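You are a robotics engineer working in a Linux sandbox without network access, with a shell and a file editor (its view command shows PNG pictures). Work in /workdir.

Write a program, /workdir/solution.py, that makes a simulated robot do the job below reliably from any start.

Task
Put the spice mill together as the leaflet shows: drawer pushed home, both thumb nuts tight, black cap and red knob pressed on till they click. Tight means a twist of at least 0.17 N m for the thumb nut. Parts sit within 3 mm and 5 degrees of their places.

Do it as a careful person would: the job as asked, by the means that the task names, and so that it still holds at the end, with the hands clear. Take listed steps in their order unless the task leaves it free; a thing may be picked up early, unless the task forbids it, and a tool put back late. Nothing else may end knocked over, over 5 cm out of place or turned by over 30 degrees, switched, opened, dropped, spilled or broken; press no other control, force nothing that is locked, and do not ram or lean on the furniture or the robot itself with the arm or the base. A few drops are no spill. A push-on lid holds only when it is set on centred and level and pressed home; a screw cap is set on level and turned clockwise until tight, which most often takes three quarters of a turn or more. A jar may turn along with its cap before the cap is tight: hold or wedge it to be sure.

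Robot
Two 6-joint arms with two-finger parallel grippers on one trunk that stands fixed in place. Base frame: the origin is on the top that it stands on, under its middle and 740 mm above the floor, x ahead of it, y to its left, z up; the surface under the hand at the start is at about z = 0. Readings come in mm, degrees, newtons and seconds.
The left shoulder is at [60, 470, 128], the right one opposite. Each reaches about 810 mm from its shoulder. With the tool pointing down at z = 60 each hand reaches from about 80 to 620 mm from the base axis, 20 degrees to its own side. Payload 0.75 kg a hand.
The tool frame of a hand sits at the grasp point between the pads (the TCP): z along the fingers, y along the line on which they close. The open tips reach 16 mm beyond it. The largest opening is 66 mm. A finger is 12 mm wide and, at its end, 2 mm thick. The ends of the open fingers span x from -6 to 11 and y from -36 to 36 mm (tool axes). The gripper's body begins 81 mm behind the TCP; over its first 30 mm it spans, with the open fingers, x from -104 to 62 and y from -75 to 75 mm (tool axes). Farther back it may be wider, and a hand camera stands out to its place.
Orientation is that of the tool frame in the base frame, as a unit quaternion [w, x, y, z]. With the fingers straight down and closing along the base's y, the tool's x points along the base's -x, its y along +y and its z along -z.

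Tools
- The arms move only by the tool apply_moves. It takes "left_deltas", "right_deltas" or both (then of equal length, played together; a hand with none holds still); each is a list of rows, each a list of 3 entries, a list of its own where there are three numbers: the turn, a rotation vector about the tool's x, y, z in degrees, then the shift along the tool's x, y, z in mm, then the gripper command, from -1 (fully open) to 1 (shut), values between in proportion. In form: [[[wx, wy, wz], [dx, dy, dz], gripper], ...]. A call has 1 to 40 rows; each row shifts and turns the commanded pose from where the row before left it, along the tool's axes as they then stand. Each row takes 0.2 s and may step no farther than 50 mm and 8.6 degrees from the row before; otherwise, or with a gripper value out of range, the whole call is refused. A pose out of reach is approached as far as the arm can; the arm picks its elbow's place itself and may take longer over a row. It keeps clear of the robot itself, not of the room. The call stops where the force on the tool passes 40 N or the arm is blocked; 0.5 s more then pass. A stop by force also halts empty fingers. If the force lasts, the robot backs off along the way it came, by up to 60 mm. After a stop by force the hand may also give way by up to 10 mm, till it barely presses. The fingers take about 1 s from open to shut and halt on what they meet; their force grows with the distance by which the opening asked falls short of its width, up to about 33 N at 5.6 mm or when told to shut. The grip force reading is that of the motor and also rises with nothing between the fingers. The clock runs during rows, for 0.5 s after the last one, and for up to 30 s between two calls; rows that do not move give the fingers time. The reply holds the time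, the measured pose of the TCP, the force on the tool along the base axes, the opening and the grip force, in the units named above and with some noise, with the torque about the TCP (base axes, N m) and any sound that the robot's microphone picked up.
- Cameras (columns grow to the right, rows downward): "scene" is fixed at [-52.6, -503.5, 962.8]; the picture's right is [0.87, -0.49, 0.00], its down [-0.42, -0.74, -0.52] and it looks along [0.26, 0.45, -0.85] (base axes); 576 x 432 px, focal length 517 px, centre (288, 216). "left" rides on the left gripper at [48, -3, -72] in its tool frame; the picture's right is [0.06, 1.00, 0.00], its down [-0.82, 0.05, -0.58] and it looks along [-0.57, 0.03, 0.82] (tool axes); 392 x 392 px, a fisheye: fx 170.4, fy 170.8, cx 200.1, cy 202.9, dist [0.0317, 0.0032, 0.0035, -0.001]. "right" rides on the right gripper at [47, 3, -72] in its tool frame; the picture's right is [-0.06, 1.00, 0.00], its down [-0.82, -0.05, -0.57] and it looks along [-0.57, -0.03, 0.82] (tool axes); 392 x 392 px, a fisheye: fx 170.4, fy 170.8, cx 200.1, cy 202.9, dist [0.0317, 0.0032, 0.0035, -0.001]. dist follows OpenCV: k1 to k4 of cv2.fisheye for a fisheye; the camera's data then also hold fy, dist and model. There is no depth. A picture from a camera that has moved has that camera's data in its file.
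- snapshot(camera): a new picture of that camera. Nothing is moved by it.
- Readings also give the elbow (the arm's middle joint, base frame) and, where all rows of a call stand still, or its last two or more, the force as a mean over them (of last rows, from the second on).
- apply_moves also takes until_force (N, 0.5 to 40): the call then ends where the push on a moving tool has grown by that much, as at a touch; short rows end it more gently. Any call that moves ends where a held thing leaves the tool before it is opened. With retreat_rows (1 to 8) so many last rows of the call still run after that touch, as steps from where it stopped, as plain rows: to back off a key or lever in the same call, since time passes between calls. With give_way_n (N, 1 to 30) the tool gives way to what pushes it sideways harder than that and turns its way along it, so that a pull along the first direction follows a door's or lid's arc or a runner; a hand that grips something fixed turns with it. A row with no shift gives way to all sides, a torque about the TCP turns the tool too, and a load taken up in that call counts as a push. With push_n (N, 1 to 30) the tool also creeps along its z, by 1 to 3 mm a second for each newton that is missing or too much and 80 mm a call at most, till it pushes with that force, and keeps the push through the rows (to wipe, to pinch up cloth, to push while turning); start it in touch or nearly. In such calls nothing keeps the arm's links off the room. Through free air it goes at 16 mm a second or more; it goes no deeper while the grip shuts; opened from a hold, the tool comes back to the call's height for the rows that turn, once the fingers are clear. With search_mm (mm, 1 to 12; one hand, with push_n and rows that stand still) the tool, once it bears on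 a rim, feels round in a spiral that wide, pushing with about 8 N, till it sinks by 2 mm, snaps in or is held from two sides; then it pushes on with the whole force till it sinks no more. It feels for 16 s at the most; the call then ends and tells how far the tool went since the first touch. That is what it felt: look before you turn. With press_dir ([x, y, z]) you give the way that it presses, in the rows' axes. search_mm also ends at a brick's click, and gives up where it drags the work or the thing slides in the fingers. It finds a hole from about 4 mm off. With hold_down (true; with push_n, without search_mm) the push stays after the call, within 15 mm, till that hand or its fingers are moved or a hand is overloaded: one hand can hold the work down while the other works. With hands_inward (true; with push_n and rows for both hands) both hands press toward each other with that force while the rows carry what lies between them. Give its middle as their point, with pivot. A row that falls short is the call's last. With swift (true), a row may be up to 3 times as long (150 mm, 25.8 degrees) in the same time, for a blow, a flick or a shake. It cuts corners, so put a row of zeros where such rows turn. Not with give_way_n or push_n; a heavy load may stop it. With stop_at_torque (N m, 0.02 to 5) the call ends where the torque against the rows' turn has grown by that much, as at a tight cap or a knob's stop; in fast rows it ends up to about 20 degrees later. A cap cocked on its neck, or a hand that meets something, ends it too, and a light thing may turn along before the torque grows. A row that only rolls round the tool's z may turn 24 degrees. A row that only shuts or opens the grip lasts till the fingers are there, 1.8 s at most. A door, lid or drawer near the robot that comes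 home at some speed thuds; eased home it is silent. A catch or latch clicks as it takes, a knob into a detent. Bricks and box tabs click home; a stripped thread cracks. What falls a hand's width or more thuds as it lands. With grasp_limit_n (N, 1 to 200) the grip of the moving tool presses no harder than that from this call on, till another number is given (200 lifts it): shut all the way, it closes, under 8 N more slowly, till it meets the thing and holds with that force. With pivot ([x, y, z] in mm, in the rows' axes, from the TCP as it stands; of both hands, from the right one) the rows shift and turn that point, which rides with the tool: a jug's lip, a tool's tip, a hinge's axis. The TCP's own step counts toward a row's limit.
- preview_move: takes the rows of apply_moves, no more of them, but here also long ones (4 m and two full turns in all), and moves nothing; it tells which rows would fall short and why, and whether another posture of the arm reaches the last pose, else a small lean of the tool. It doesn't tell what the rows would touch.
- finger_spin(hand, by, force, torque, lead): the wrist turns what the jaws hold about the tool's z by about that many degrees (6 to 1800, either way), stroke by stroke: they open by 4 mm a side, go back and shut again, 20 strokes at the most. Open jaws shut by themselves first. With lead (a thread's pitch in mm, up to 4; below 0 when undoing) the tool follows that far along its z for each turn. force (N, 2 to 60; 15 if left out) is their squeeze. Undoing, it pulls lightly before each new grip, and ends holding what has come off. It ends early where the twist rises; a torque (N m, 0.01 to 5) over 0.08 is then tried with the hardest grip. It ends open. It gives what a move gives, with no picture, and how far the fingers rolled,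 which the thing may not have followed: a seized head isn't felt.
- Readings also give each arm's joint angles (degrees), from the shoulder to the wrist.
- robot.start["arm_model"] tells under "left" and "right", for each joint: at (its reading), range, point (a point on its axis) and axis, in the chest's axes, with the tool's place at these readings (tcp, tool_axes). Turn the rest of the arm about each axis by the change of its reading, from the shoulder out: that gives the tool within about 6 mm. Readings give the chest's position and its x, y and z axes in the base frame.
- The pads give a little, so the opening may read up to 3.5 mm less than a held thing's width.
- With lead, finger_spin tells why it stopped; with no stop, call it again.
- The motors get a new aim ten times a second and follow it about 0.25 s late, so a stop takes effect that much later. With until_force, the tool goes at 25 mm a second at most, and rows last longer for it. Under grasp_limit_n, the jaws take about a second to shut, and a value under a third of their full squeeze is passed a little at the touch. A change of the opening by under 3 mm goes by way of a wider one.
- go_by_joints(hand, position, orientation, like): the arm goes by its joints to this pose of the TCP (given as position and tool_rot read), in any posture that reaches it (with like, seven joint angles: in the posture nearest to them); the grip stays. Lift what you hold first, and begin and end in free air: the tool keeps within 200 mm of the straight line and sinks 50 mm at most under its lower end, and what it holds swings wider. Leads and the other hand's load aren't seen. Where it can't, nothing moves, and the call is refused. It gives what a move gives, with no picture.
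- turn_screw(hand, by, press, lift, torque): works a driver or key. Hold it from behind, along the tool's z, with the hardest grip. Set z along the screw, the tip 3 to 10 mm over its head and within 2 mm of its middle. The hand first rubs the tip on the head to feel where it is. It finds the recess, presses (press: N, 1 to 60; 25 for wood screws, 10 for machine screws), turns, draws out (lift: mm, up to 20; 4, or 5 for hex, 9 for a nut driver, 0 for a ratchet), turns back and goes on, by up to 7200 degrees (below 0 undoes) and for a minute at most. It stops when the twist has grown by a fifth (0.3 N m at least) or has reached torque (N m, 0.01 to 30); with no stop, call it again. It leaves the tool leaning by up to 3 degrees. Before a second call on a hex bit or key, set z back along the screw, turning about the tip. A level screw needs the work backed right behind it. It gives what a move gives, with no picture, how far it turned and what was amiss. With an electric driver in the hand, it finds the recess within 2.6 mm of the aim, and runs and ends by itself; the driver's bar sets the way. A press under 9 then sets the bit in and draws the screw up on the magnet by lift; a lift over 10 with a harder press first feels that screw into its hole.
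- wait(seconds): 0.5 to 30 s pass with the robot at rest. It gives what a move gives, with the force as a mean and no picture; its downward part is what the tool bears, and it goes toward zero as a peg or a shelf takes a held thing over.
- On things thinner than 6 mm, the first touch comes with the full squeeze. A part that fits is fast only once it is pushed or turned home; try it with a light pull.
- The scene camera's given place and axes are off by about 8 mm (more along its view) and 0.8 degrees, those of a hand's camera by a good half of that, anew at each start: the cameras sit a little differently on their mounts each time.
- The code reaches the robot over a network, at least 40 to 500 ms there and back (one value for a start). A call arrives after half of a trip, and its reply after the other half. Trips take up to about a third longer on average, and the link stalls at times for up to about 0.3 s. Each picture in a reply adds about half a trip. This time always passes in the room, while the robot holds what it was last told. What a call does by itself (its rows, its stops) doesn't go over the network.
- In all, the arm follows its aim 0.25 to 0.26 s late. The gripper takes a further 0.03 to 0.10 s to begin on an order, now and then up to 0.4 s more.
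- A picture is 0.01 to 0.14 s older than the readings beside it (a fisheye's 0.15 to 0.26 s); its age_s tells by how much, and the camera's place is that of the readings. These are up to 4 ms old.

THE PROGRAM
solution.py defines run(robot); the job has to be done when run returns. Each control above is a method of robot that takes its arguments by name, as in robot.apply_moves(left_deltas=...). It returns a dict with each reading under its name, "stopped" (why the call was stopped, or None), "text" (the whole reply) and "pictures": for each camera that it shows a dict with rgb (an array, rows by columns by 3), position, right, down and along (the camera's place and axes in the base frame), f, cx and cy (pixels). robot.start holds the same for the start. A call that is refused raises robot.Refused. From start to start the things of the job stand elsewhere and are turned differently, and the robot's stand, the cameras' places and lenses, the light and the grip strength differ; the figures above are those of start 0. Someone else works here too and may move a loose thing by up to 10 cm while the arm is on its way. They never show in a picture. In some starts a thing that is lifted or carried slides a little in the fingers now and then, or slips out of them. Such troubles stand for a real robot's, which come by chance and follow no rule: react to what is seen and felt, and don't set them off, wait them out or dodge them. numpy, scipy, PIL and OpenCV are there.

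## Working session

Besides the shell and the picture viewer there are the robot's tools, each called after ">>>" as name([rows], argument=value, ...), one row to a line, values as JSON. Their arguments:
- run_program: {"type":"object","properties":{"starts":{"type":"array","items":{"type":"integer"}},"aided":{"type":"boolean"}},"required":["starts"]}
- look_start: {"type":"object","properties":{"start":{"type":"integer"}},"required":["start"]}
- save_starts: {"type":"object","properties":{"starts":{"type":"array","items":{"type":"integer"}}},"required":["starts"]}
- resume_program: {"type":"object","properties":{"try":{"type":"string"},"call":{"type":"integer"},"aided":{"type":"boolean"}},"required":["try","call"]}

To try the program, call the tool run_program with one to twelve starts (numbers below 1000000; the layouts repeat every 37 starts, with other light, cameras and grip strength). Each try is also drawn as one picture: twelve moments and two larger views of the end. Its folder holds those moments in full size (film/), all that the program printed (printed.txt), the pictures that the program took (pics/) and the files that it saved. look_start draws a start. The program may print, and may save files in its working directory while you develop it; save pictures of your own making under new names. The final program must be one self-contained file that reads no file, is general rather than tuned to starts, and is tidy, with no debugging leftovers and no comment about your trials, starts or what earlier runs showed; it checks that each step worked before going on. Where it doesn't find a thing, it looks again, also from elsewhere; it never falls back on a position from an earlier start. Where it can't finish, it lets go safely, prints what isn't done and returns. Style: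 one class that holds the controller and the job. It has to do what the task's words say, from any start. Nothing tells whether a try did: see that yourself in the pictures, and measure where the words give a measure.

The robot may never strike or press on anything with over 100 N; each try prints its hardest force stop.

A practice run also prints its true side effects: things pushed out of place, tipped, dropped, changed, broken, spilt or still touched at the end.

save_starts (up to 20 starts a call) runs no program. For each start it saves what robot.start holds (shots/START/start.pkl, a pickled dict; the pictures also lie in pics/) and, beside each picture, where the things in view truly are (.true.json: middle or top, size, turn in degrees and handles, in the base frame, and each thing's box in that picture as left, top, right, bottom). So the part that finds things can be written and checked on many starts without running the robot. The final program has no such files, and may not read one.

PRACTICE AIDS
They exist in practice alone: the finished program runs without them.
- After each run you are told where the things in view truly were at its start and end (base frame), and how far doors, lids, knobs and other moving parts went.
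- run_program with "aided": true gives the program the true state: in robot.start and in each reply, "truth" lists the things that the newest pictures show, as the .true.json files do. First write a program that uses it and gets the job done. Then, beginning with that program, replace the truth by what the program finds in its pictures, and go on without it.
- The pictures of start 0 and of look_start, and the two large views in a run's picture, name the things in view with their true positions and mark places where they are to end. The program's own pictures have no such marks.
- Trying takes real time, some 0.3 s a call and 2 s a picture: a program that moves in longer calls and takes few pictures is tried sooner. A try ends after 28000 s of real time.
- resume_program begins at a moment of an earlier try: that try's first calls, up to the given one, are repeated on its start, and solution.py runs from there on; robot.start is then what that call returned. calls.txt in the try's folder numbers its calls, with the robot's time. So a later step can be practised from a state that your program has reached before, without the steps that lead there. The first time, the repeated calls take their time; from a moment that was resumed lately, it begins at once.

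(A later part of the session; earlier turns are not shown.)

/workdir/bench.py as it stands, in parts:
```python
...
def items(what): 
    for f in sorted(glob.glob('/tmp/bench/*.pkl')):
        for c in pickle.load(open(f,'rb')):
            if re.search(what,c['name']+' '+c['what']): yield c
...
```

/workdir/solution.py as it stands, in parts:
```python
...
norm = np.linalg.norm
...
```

>>> run_program(starts=[225,230,231,232,233,234])

```text
start 225: the program ran to its end; ended at 1340 s after 771 calls; force stops 0; side effects: none; picture: runs/057_start225/film.png
truly, at the start (base frame, mm): spice mill body middle [335.0, 35.0, 74.0], turned 150.0 degrees; mill drawer middle [205.0, 299.0, 35.0], turned -117.0 degrees; ring burr middle [493.0, 428.0, 13.0], turned -117.0 degrees; burr spindle middle [350.0, 216.0, 67.0], turned -95.0 degrees; copper hopper middle [228.0, 449.0, 23.0], turned -2.0 degrees; mill bridge middle [300.0, 334.0, 29.0], turned -95.0 degrees; spacer collar middle [180.0, -135.0, 9.0], turned -169.0 degrees; mill crank middle [444.0, -324.0, 17.0], turned -22.0 degrees; thumb nut middle [336.0, -221.0, 17.0], turned -152.0 degrees; thumb nut middle [272.0, -390.0, 7.0], turned -161.0 degrees; spindle cap middle [312.0, -133.0, 8.0], turned -166.0 degrees; crank knob middle [200.0, -175.0, 18.0], turned 9.0 degrees; mill crank board middle [340.0, -260.0, 5.0], turned -90.0 degrees; spice mill leaflet middle [595.0, 123.0, 133.0], turned -87.0 degrees; mill works board middle [282.0, 293.0, 12.0], turned -95.0 degrees
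truly, at the end (base frame, mm): spice mill body middle [335.0, 35.0, 74.0], turned 151.0 degrees; mill drawer middle [331.0, 25.0, 33.0], turned 151.0 degrees; ring burr middle [322.0, 10.0, 80.0], turned -120.0 degrees; burr spindle middle [322.0, 10.0, 117.0], turned -118.0 degrees; copper hopper middle [321.0, 10.0, 104.0], turned -175.0 degrees; mill bridge middle [322.0, 10.0, 131.0], turned 150.0 degrees; spacer collar middle [322.0, 10.0, 145.0], turned -75.0 degrees; mill crank middle [292.0, 28.0, 161.0], turned 150.0 degrees; thumb nut middle [358.0, -10.0, 142.0], turned -124.0 degrees; thumb nut middle [285.0, 31.0, 142.0], turned -13.0 degrees; spindle cap middle [322.0, 11.0, 176.0], turned -110.0 degrees; crank knob middle [260.0, 46.0, 171.0], turned 135.0 degrees; label feeder middle [271.0, 620.0, 38.0], turned -90.0 degrees; mill works board middle [282.0, 293.0, 12.0], turned -95.0 degrees; mill crank board middle [340.0, -260.0, 5.0], turned -90.0 degrees
The spice mill is put together.

start 230: the program ran to its end; ended at 1121 s after 774 calls; force stops 0; side effects: none; picture: runs/057_start230/film.png
truly, at the start (base frame, mm): spice mill body middle [324.0, 14.0, 74.0], turned -100.0 degrees; mill drawer middle [290.0, 182.0, 30.0], turned -42.0 degrees; ring burr middle [437.0, 166.0, 13.0], turned 113.0 degrees; burr spindle middle [415.0, 250.0, 67.0], turned -90.0 degrees; copper hopper middle [449.0, 330.0, 40.0], turned 164.0 degrees; mill bridge middle [355.0, 363.0, 29.0], turned -90.0 degrees; spacer collar middle [419.0, -298.0, 19.0], turned -118.0 degrees; mill crank middle [196.0, -134.0, 11.0], turned -79.0 degrees; thumb nut middle [231.0, -354.0, 7.0], turned -115.0 degrees; thumb nut middle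 [214.0, -232.0, 7.0], turned 59.0 degrees; spindle cap middle [457.0, -230.0, 8.0], turned 125.0 degrees; crank knob middle [278.0, -437.0, 18.0], turned 178.0 degrees; mill crank board middle [340.0, -260.0, 5.0], turned -90.0 degrees; mill works board middle [340.0, 320.0, 12.0], turned -90.0 degrees; spice mill leaflet middle [612.0, -3.0, 133.0], turned -87.0 degrees
truly, at the end (base frame, mm): spice mill body middle [327.0, 10.0, 74.0], turned -98.0 degrees; mill drawer middle [338.0, 8.0, 33.0], turned -99.0 degrees; ring burr middle [354.0, 6.0, 80.0], turned -98.0 degrees; burr spindle middle [354.0, 7.0, 117.0], turned -98.0 degrees; copper hopper middle [354.0, 5.0, 104.0], turned 120.0 degrees; mill bridge middle [354.0, 7.0, 131.0], turned 82.0 degrees; spacer collar middle [354.0, 7.0, 145.0], turned -47.0 degrees; mill crank middle [350.0, -28.0, 161.0], turned -98.0 degrees; thumb nut middle [360.0, 48.0, 142.0], turned 10.0 degrees; thumb nut middle [348.0, -35.0, 142.0], turned -64.0 degrees; spindle cap middle [355.0, 7.0, 176.0], turned 154.0 degrees; crank knob middle [345.0, -64.0, 172.0], turned -96.0 degrees; mill works board middle [340.0, 320.0, 12.0], turned -90.0 degrees; mill crank board middle [340.0, -260.0, 5.0], turned -90.0 degrees
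The spice mill is put together.

start 231: the program ran to its end; ended at 1725 s after 1047 calls; force stops 0; side effects: none; picture: runs/057_start231/film.png
truly, at the start (base frame, mm): spice mill body middle [397.0, 42.0, 74.0], turned -87.0 degrees; mill drawer middle [231.0, 181.0, 35.0], turned -174.0 degrees; ring burr middle [391.0, 472.0, 13.0], turned 1.0 degrees; burr spindle middle [401.0, 230.0, 67.0], turned -87.0 degrees; copper hopper middle [486.0, 340.0, 26.0], turned 100.0 degrees; mill bridge middle [335.0, 339.0, 29.0], turned -87.0 degrees; spacer collar middle [219.0, -366.0, 9.0], turned -164.0 degrees; mill crank middle [354.0, -100.0, 11.0], turned -90.0 degrees; thumb nut middle [192.0, -225.0, 7.0], turned 13.0 degrees; thumb nut middle [448.0, -371.0, 7.0], turned -144.0 degrees; spindle cap middle [210.0, -145.0, 8.0], turned -103.0 degrees; crank knob middle [225.0, -306.0, 18.0], turned 72.0 degrees; mill crank board middle [340.0, -260.0, 5.0], turned -90.0 degrees; mill works board middle [322.0, 296.0, 12.0], turned -87.0 degrees; spice mill leaflet middle [618.0, 117.0, 133.0], turned -90.0 degrees
truly, at the end (base frame, mm): spice mill body middle [398.0, 39.0, 74.0], turned -87.0 degrees; mill drawer middle [409.0, 39.0, 33.0], turned -87.0 degrees; ring burr middle [426.0, 40.0, 80.0], turned -177.0 degrees; burr spindle middle [426.0, 40.0, 117.0], turned 95.0 degrees; copper hopper middle [426.0, 40.0, 104.0], turned -130.0 degrees; mill bridge middle [426.0, 40.0, 131.0], turned -87.0 degrees; spacer collar middle [427.0, 40.0, 145.0], turned 179.0 degrees; mill crank middle [429.0, 5.0, 161.0], turned -85.0 degrees; thumb nut middle [423.0, 83.0, 142.0], turned 50.0 degrees; thumb nut middle [428.0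, -1.0, 142.0], turned -1.0 degrees; spindle cap middle [427.0, 39.0, 176.0], turned -78.0 degrees; crank knob middle [432.0, -32.0, 171.0], turned -64.0 degrees; shipping label middle [245.0, 620.0, 75.0], turned -90.0 degrees; label feeder middle [271.0, 620.0, 38.0], turned -90.0 degrees; mill works board middle [322.0, 296.0, 12.0], turned -87.0 degrees; mill crank board middle [340.0, -260.0, 5.0], turned -90.0 degrees
The spice mill is put together.

start 232: the program ran to its end; ended at 1607 s after 871 calls; force stops 0; side effects: none; picture: runs/057_start232/film.png
truly, at the start (base frame, mm): spice mill body middle [331.0, 18.0, 74.0], turned 179.0 degrees; mill drawer middle [212.0, 182.0, 29.0], turned -158.0 degrees; ring burr middle [206.0, 309.0, 21.0], turned 50.0 degrees; burr spindle middle [415.0, 239.0, 67.0], turned -90.0 degrees; copper hopper middle [337.0, 231.0, 40.0], turned 138.0 degrees; mill bridge middle [354.0, 352.0, 29.0], turned -90.0 degrees; spacer collar middle [465.0, -294.0, 9.0], turned -52.0 degrees; mill crank middle [349.0, -402.0, 11.0], turned 151.0 degrees; thumb nut middle [449.0, -139.0, 7.0], turned 164.0 degrees; thumb nut middle [326.0, -120.0, 12.0], turned -166.0 degrees; spindle cap middle [198.0, 2.0, 8.0], turned 162.0 degrees; crank knob middle [142.0, -246.0, 18.0], turned -70.0 degrees; mill crank board middle [319.0, -243.0, 5.0], turned -84.0 degrees; spice mill leaflet middle [606.0, 36.0, 133.0], turned -87.0 degrees; mill works board middle [339.0, 309.0, 12.0], turned -90.0 degrees
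truly, at the end (base frame, mm): spice mill body middle [336.0, 13.0, 74.0], turned 175.0 degrees; mill drawer middle [336.0, 1.0, 33.0], turned 175.0 degrees; ring burr middle [334.0, -15.0, 80.0], turned -95.0 degrees; burr spindle middle [334.0, -15.0, 117.0], turned -6.0 degrees; copper hopper middle [335.0, -14.0, 104.0], turned 127.0 degrees; mill bridge middle [335.0, -15.0, 131.0], turned 175.0 degrees; spacer collar middle [334.0, -15.0, 145.0], turned 148.0 degrees; mill crank middle [300.0, -11.0, 161.0], turned 174.0 degrees; thumb nut middle [292.0, -11.0, 142.0], turned -83.0 degrees; thumb nut middle [376.0, -18.0, 142.0], turned -170.0 degrees; spindle cap middle [334.0, -15.0, 176.0], turned -135.0 degrees; crank knob middle [263.0, -7.0, 171.0], turned 59.0 degrees; label feeder middle [271.0, 620.0, 38.0], turned -90.0 degrees; mill works board middle [339.0, 309.0, 12.0], turned -90.0 degrees; mill crank board middle [319.0, -243.0, 5.0], turned -83.0 degrees
The spice mill is put together.

start 233: the program ran to its end; ended at 1576 s after 852 calls; force stops 0; side effects: none; picture: runs/057_start233/film.png
truly, at the start (base frame, mm): spice mill body middle [350.0, 7.0, 74.0], turned -65.0 degrees; mill drawer middle [225.0, 165.0, 18.0], turned 88.0 degrees; ring burr middle [206.0, 445.0, 17.0], turned -55.0 degrees; burr spindle middle [415.0, 250.0, 67.0], turned -90.0 degrees; copper hopper middle [196.0, 358.0, 23.0], turned 166.0 degrees; mill bridge middle [355.0, 363.0, 29.0], turned -90.0 degrees; spacer collar middle [306.0, -128.0, 9.0], turned -146.0 degrees; mill crank middle [245.0, -403.0, 11.0], turned -32.0 degrees; thumb nut middle [267.0, -250.0, 17.0], turned 19.0 degrees; thumb nut middle [325.0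, -418.0, 7.0], turned -163.0 degrees; spindle cap middle [448.0, -223.0, 8.0], turned -101.0 degrees; crank knob middle [292.0, -300.0, 28.0], turned 13.0 degrees; mill crank board middle [340.0, -260.0, 5.0], turned -90.0 degrees; spice mill leaflet middle [592.0, -45.0, 133.0], turned -90.0 degrees; mill works board middle [340.0, 320.0, 12.0], turned -90.0 degrees
truly, at the end (base frame, mm): spice mill body middle [350.0, 7.0, 74.0], turned -65.0 degrees; mill drawer middle [361.0, 12.0, 33.0], turned -65.0 degrees; ring burr middle [375.0, 19.0, 80.0], turned 25.0 degrees; burr spindle middle [375.0, 19.0, 117.0], turned -154.0 degrees; copper hopper middle [376.0, 18.0, 104.0], turned -76.0 degrees; mill bridge middle [374.0, 19.0, 131.0], turned 115.0 degrees; spacer collar middle [375.0, 19.0, 145.0], turned -161.0 degrees; mill crank middle [390.0, -12.0, 161.0], turned -64.0 degrees; thumb nut middle [393.0, -19.0, 142.0], turned -111.0 degrees; thumb nut middle [357.0, 57.0, 142.0], turned 115.0 degrees; spindle cap middle [375.0, 19.0, 176.0], turned 59.0 degrees; crank knob middle [406.0, -45.0, 172.0], turned -131.0 degrees; shipping label middle [245.0, 620.0, 75.0], turned -90.0 degrees; label feeder middle [271.0, 620.0, 38.0], turned -90.0 degrees; mill works board middle [340.0, 320.0, 12.0], turned -90.0 degrees; mill crank board middle [340.0, -260.0, 5.0], turned -90.0 degrees
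The spice mill is put together.

start 234: the program ran to its end; ended at 1210 s after 716 calls; force stops 0; side effects: none; picture: runs/057_start234/film.png
truly, at the start (base frame, mm): spice mill body middle [310.0, 118.0, 74.0], turned 87.0 degrees; mill drawer middle [242.0, 274.0, 35.0], turned 26.0 degrees; ring burr middle [273.0, 507.0, 17.0], turned 133.0 degrees; burr spindle middle [370.0, 293.0, 67.0], turned -93.0 degrees; copper hopper middle [127.0, 271.0, 23.0], turned -146.0 degrees; mill bridge middle [316.0, 409.0, 29.0], turned -93.0 degrees; spacer collar middle [223.0, -227.0, 9.0], turned 150.0 degrees; mill crank middle [358.0, -314.0, 21.0], turned 52.0 degrees; thumb nut middle [284.0, -72.0, 7.0], turned 33.0 degrees; thumb nut middle [134.0, -47.0, 7.0], turned 108.0 degrees; spindle cap middle [228.0, -77.0, 8.0], turned -103.0 degrees; crank knob middle [105.0, -182.0, 18.0], turned -91.0 degrees; mill crank board middle [345.0, -232.0, 5.0], turned -86.0 degrees; spice mill leaflet middle [537.0, 131.0, 133.0], turned -91.0 degrees; mill works board middle [299.0, 366.0, 12.0], turned -93.0 degrees
truly, at the end (base frame, mm): spice mill body middle [310.0, 118.0, 74.0], turned 87.0 degrees; mill drawer middle [298.0, 119.0, 33.0], turned 87.0 degrees; ring burr middle [282.0, 120.0, 80.0], turned 87.0 degrees; burr spindle middle [282.0, 120.0, 117.0], turned -93.0 degrees; copper hopper middle [282.0, 121.0, 104.0], turned 179.0 degrees; mill bridge middle [283.0, 119.0, 131.0], turned 87.0 degrees; spacer collar middle [282.0, 120.0, 145.0], turned 29.0 degrees; mill crank middle [284.0, 154.0, 161.0], turned 87.0 degrees; thumb nut middle [280.0, 78.0, 142.0], turned 164.0 degrees; thumb nut middle [285.0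, 162.0, 142.0], turned 115.0 degrees; spindle cap middle [282.0, 120.0, 176.0], turned 108.0 degrees; crank knob middle [286.0, 191.0, 171.0], turned 73.0 degrees; mill works board middle [299.0, 366.0, 12.0], turned -93.0 degrees; shipping label middle [195.0, 670.0, 75.0], turned -90.0 degrees; label feeder middle [221.0, 670.0, 38.0], turned -90.0 degrees; mill crank board middle [345.0, -232.0, 5.0], turned -86.0 degrees
The spice mill is put together.
```

```bash
cd /workdir; cmp solution.py final_057.py && echo same; ls runs | tail -7; cat /tmp/ends.py | head -30
```

```text
same
056_start229
057_start225
057_start230
057_start231
057_start232
057_start233
057_start234
import numpy as np
# body(x,y,yaw) drawer(x,y,z,yaw) ring spindle hopper bridge spacer crank nut nut cap knob
E={207:[(294,51,-73),(305,54,33,-73),(321,59,80,17),(320,59,117),(321,59,104),(320,59,131,-72),(320,60,144),(331,26,162,-72),(333,19,142),(308,99,142),(320,59,176),(343,-8,172)],
208:[(364,22,-108),(376,19,33,-108),(391,14,80,72),(391,14,117),(391,13,104),(391,15,131,73),(391,14,144),(380,-19,161,-109),(404,54,142),(378,-26,142),(391,14,176),(368,-53,172)],
209:[(353,45,158),(349,34,33,159),(343,19,80,-22),(343,19,117),(343,18,104),(343,19,131,-21),(343,19,144),(311,32,162,159),(304,34,142),(382,4,142),(343,19,176),(277,45,172)],
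210:[(207,-15,-102),(218,-17,33,-103),(234,-20,80,-102),(234,-20,117),(234,-20,104),(233,-19,131,-102),(233,-20,144),(227,-54,162,-102),(225,-61,142),(242,21,142),(234,-20,176),(219,-90,172)],
211:[(387,91,96),(376,91,33,96),(361,88,80,6),(361,88,117),(361,88,104),(361,88,131,-84),(361,87,144),(356,122,161,98),(356,130,142),(365,47,142),(361,88,176),(351,158,172)],
212:[(230,56,-55),(239,63,33,-55),(252,72,80,35),(253,71,117),(253,71,104),(252,71,131,-55),(253,71,144),(273,42,161,-54),(228,106,142),(276,37,142),(254,70,176),(294,12,171)],
213:[(228,44,-90),(240,44,33,-90),(256,44,80,-1),(257,43,117),(256,44,104),(256,43,131,-90),(257,43,145),(256,8,161,-91),(256,2,142),(256,86,142),(258,42,176),(256,-29,171)],
214:[(278,33,-11),(280,45,33,-12),(283,60,80,169),(283,61,117),(283,60,104),(283,61,131,169),(283,62,144),(317,55,162,-12),(324,52,142),(242,69,142),(284,62,176),(353,47,172)],
215:[(329,57,-58),(339,62,33,-59),(353,71,80,122),(353,72,117),(353,71,104),(353,72,131,122),(353,72,144),(372,43,162,-58),(330,107,142),(375,35,142),(353,72,176),(391,12,172)],
216:[(319,59,159),(316,48,33,160),(309,34,80,69),(309,34,117),(310,34,104),(309,34,131,159),(309,34,145),(277,46,161,159),(270,48,142),(349,18,142),(309,34,176),(242,59,171)],
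217:[(361,7,175),(360,-5,33,175),(360,-21,80,85),(360,-20,117),(359,-22,104),(360,-21,131,174),(360,-20,145),(326,-18,161,176),(317,-17,142),(401,-24,142),(360,-20,176),(289,-16,172)],
218:[(343,64,144),(337,55,33,145),(327,42,80,-36),(328,42,117),(328,41,104),(328,42,131,144),(328,41,145),(299,61,161,146),(293,67,142),(361,18,142),(328,41,176),(269,82,172)]}
names='drawer ring spindle hopper bridge spacer crank nut nut cap knob'.split()
goal=dict(drawer=(0,-16.5),crank=(34,0),knob=(70,0))
print('start',*['%11s'%n for n in names],'crank yaw')
for s,e in E.items():
    a=np.radians(e[0][2]); ex=np.array([np.cos(a),np.sin(a)]); ey=np.array([-ex[1],ex[0]])
    n1,n2=np.array(e[8][:2],float),np.array(e[9][:2],float); d=(n1-n2)*np.sign((n1-n2)@ex); ex=ex+d/84; ex/=np.linalg.norm(ex); ey=np.array([-ex[1],ex[0]])
    o=(np.array(e[0][:2])+27.5*ey+n1+n2+e[2][:2])/4
    row=[]
    for n,p in zip(names,e[1:]):
        q=np.array([(p[:2]-o)@ex,(p[:2]-o)@ey]); q-=(np.sign(q[0])*42,0) if n=='nut' else goal.get(n,(0,0))
        row.append('%5.1f,%5.1f'%tuple(q))
    print(s,' ',*row,e[7][3]-e[0][2])
```

```bash
cd /workdir; cat > /tmp/ends2.py <<'EOF'
import numpy as np
E={226:[(360,-44,-166),(363,-55),(366,-71),(366,-71),(366,-71),(365,-71),(365,-71),(332,-79,161,-167),(407,-61),(326,-81),(365,-71),(296,-87)],
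227:[(200,102,81),(189,103),(173,106),(173,106),(173,106),(172,106),(173,105),(179,140,162,81),(166,65),(180,148),(173,106),(185,176)],
228:[(269,10,-10),(271,22),(273,38),None,(274,38),(272,38),None,(307,32,161,-9),(315,30),(232,45),(273,38),(343,26)],
229:[(264,-42,49),(255,-35),(243,-24),(243,-24),(243,-24),(243,-25),(243,-25),(265,1,162,50),(215,-56),(270,8),(243,-24),(289,29)],
225:[(335,35,151),(331,25),(322,10),(322,10),(321,10),(322,10),(322,10),(292,28,161,150),(358,-10),(285,31),(322,11),(260,46)],
230:[(327,10,-98),(338,8),(354,6),(354,7),(354,5),(354,7),(354,7),(350,-28,161,-98),(360,48),(348,-35),(355,7),(345,-64)],
231:[(398,39,-87),(409,39),(426,40),(426,40),(426,40),(426,40),(427,40),(429,5,161,-85),(423,83),(428,-1),(427,39),(432,-32)],
232:[(336,13,175),(336,1),(334,-15),(334,-15),(335,-14),(335,-15),(334,-15),(300,-11,161,174),(292,-11),(376,-18),(334,-15),(263,-7)],
233:[(350,7,-65),(361,12),(375,19),(375,19),(376,18),(374,19),(375,19),(390,-12,161,-64),(393,-19),(357,57),(375,19),(406,-45)],
234:[(310,118,87),(298,119),(282,120),(282,120),(282,121),(283,119),(282,120),(284,154,161,87),(280,78),(285,162),(282,120),(286,191)]}
names='drawer ring spindle hopper bridge spacer crank nut nut cap knob'.split()
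goal=dict(drawer=(0,-16.5),crank=(34,0),knob=(70,0))
print('start',*['%7s'%n for n in names],'crank yaw')
for s,e in E.items():
    a=np.radians(e[0][2]); ex=np.array([np.cos(a),np.sin(a)]); ey=np.array([-ex[1],ex[0]]); o=np.array(e[0][:2])+27.5*ey
    row=[]
    for n,p in zip(names,e[1:]):
        if p is None: row.append('      -'); continue
        q=np.array([(p[:2]-o)@ex,(p[:2]-o)@ey]); q-=(np.sign(q[0])*42,0) if n=='nut' else goal.get(n,(0,0))
        row.append('%7.1f'%np.linalg.norm(q))
    print(s,' ',*row,e[7][3]-e[0][2])
EOF
python3 /tmp/ends2.py; cmp solution.py runs/057_start234/solution.py && echo "same as run"; grep -nE "truth|open\(|pickle|self\.note|# dev|^import|^from|^class " solution.py
```

```text
start  drawer    ring spindle  hopper  bridge  spacer   crank     nut     nut     cap    knob crank yaw
226       0.5     0.7     0.7     0.7     1.7     1.7     1.7     0.6     0.2     1.7     2.8 -1
227       0.7     0.3     0.3     0.3     0.9     1.3     0.9     0.3     0.6     0.3     1.3 0
228       1.2     1.2       -     0.9     2.0       -     0.9     0.3     0.7     1.2     1.1 1
229       0.7     0.2     0.2     0.2     1.1     1.1     0.9     0.8     0.8     0.2     0.2 1
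225       1.4     1.0     1.0     1.2     1.0     1.0     0.6     0.7     0.3     0.3     1.2 -1
230       0.5     0.3     0.9     1.2     0.9     0.9     0.7     0.2     0.6     1.1     1.0 0
231       0.6     0.7     0.7     0.7     0.7     1.6     2.3     0.7     0.6     2.1     3.8 2
232       1.4     0.7     0.7     1.5     1.5     0.7     0.5     0.4     0.6     0.7     1.6 -1
233       1.1     0.4     0.4     1.2     1.0     0.4     0.7     0.6     0.4     0.4     1.5 1
234       1.1     0.8     0.8     1.7     0.6     0.8     0.7     0.6     0.7     0.8     1.7 0
same as run
6:from contextlib import suppress
7:from types import SimpleNamespace as Record
9:import cv2
10:import numpy as np
11:from scipy.optimize import least_squares
12:from scipy.spatial import cKDTree
13:from scipy.spatial.transform import Rotation
675:class Trouble(Exception):
679:class MillAssembler:
```

View /workdir/runs/056_start228/film.png

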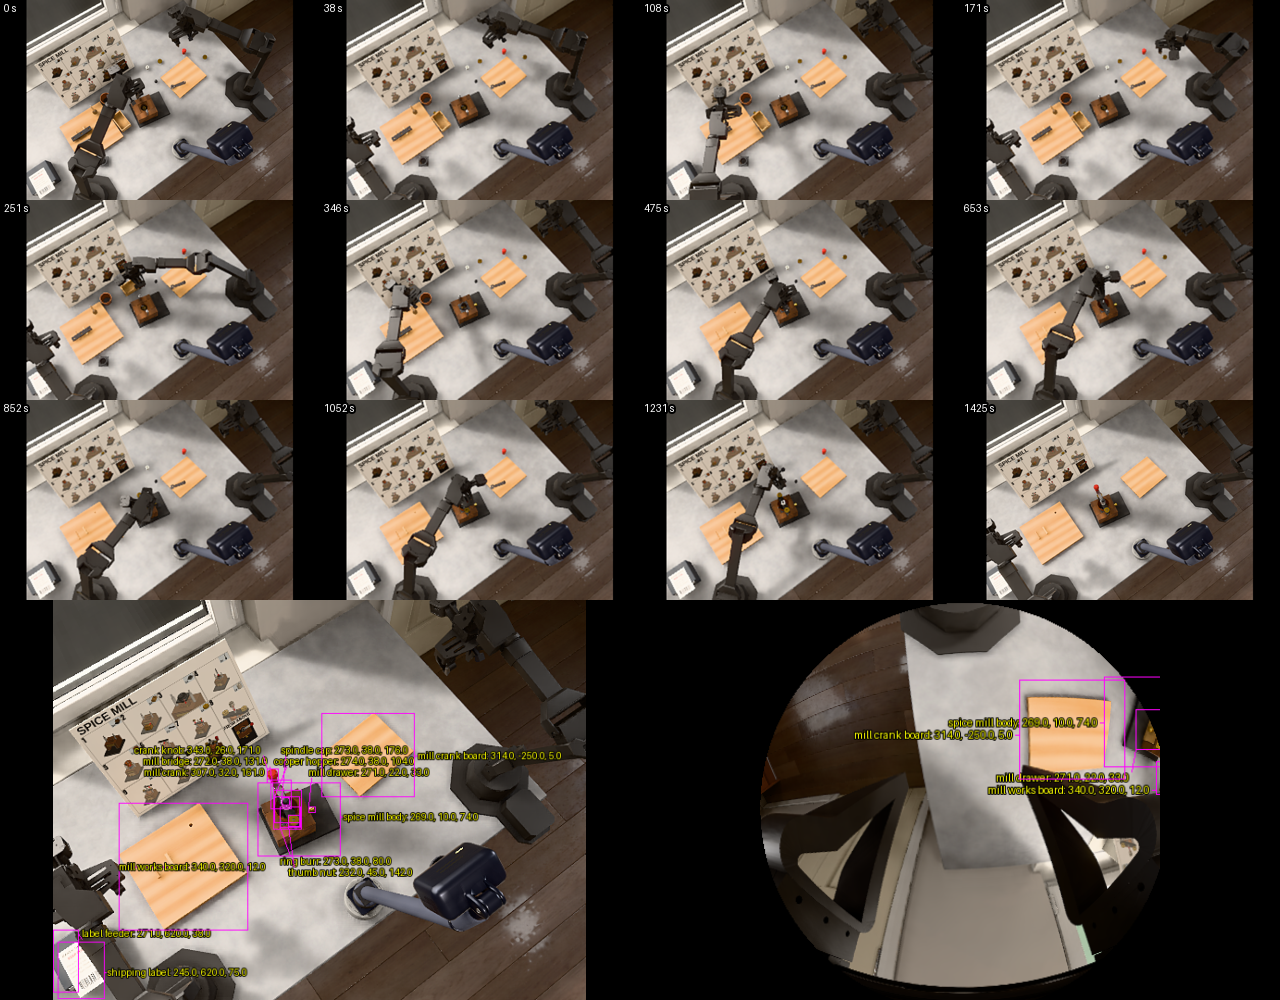

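>>> run_program(starts=[235,236])

```text
start 235: the program ran to its end; ended at 1331 s after 732 calls; force stops 0; side effects: none; picture: runs/058_start235/film.png
truly, at the start (base frame, mm): spice mill body middle [288.0, -14.0, 74.0], turned 144.0 degrees; mill drawer middle [254.0, 419.0, 33.0], turned -144.0 degrees; ring burr middle [211.0, 196.0, 17.0], turned -20.0 degrees; burr spindle middle [420.0, 221.0, 67.0], turned -90.0 degrees; copper hopper middle [202.0, 324.0, 27.0], turned 51.0 degrees; mill bridge middle [359.0, 333.0, 29.0], turned -90.0 degrees; spacer collar middle [483.0, -134.0, 9.0], turned -23.0 degrees; mill crank middle [407.0, -356.0, 18.0], turned -107.0 degrees; thumb nut middle [428.0, -164.0, 7.0], turned -20.0 degrees; thumb nut middle [242.0, -388.0, 7.0], turned 94.0 degrees; spindle cap middle [436.0, -232.0, 8.0], turned -91.0 degrees; crank knob middle [203.0, -211.0, 18.0], turned -12.0 degrees; mill crank board middle [335.0, -247.0, 5.0], turned -87.0 degrees; mill works board middle [345.0, 290.0, 12.0], turned -90.0 degrees; spice mill leaflet middle [610.0, 17.0, 133.0], turned -90.0 degrees
truly, at the end (base frame, mm): spice mill body middle [289.0, -16.0, 74.0], turned 142.0 degrees; mill drawer middle [282.0, -25.0, 33.0], turned 143.0 degrees; ring burr middle [272.0, -37.0, 80.0], turned 142.0 degrees; burr spindle middle [272.0, -37.0, 117.0], turned 142.0 degrees; copper hopper middle [272.0, -37.0, 104.0], turned 132.0 degrees; mill bridge middle [272.0, -38.0, 131.0], turned 141.0 degrees; spacer collar middle [272.0, -37.0, 144.0], turned 142.0 degrees; mill crank middle [245.0, -16.0, 161.0], turned 142.0 degrees; thumb nut middle [239.0, -12.0, 142.0], turned 98.0 degrees; thumb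 nut middle [305.0, -63.0, 142.0], turned 63.0 degrees; spindle cap middle [271.0, -37.0, 176.0], turned 44.0 degrees; crank knob middle [216.0, 7.0, 171.0], turned -12.0 degrees; shipping label middle [245.0, 620.0, 75.0], turned -90.0 degrees; label feeder middle [271.0, 620.0, 38.0], turned -90.0 degrees; mill works board middle [345.0, 290.0, 12.0], turned -90.0 degrees; mill crank board middle [335.0, -247.0, 5.0], turned -87.0 degrees
The spice mill is put together.

start 236: the program ran to its end; ended at 1177 s after 709 calls; force stops 0; side effects: none; picture: runs/058_start236/film.png
truly, at the start (base frame, mm): spice mill body middle [328.0, -38.0, 74.0], turned -106.0 degrees; mill drawer middle [143.0, 254.0, 28.0], turned 71.0 degrees; ring burr middle [459.0, 296.0, 13.0], turned 43.0 degrees; burr spindle middle [366.0, 222.0, 67.0], turned -99.0 degrees; copper hopper middle [294.0, 101.0, 23.0], turned 105.0 degrees; mill bridge middle [324.0, 342.0, 29.0], turned -99.0 degrees; spacer collar middle [424.0, -389.0, 9.0], turned 13.0 degrees; mill crank middle [144.0, -75.0, 11.0], turned -166.0 degrees; thumb nut middle [378.0, -301.0, 12.0], turned -43.0 degrees; thumb nut middle [429.0, -316.0, 7.0], turned 20.0 degrees; spindle cap middle [324.0, -234.0, 18.0], turned -144.0 degrees; crank knob middle [154.0, -183.0, 18.0], turned 103.0 degrees; spice mill leaflet middle [556.0, 34.0, 133.0], turned -91.0 degrees; mill crank board middle [292.0, -260.0, 5.0], turned -91.0 degrees; mill works board middle [302.0, 302.0, 12.0], turned -99.0 degrees
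truly, at the end (base frame, mm): spice mill body middle [328.0, -38.0, 74.0], turned -106.0 degrees; mill drawer middle [339.0, -42.0, 33.0], turned -107.0 degrees; ring burr middle [355.0, -45.0, 80.0], turned -16.0 degrees; burr spindle middle [355.0, -45.0, 117.0], turned -106.0 degrees; copper hopper middle [354.0, -45.0, 104.0], turned 116.0 degrees; mill bridge middle [354.0, -45.0, 131.0], turned 74.0 degrees; spacer collar middle [354.0, -45.0, 144.0], turned -84.0 degrees; mill crank middle [346.0, -79.0, 162.0], turned -106.0 degrees; thumb nut middle [366.0, -6.0, 142.0], turned 13.0 degrees; thumb nut middle [343.0, -86.0, 142.0], turned -60.0 degrees; spindle cap middle [355.0, -45.0, 176.0], turned -38.0 degrees; crank knob middle [336.0, -114.0, 172.0], turned 26.0 degrees; shipping label middle [195.0, 620.0, 75.0], turned -90.0 degrees; label feeder middle [221.0, 620.0, 38.0], turned -90.0 degrees; mill works board middle [302.0, 302.0, 12.0], turned -99.0 degrees; mill crank board middle [292.0, -260.0, 5.0], turned -91.0 degrees
The spice mill is put together.
```

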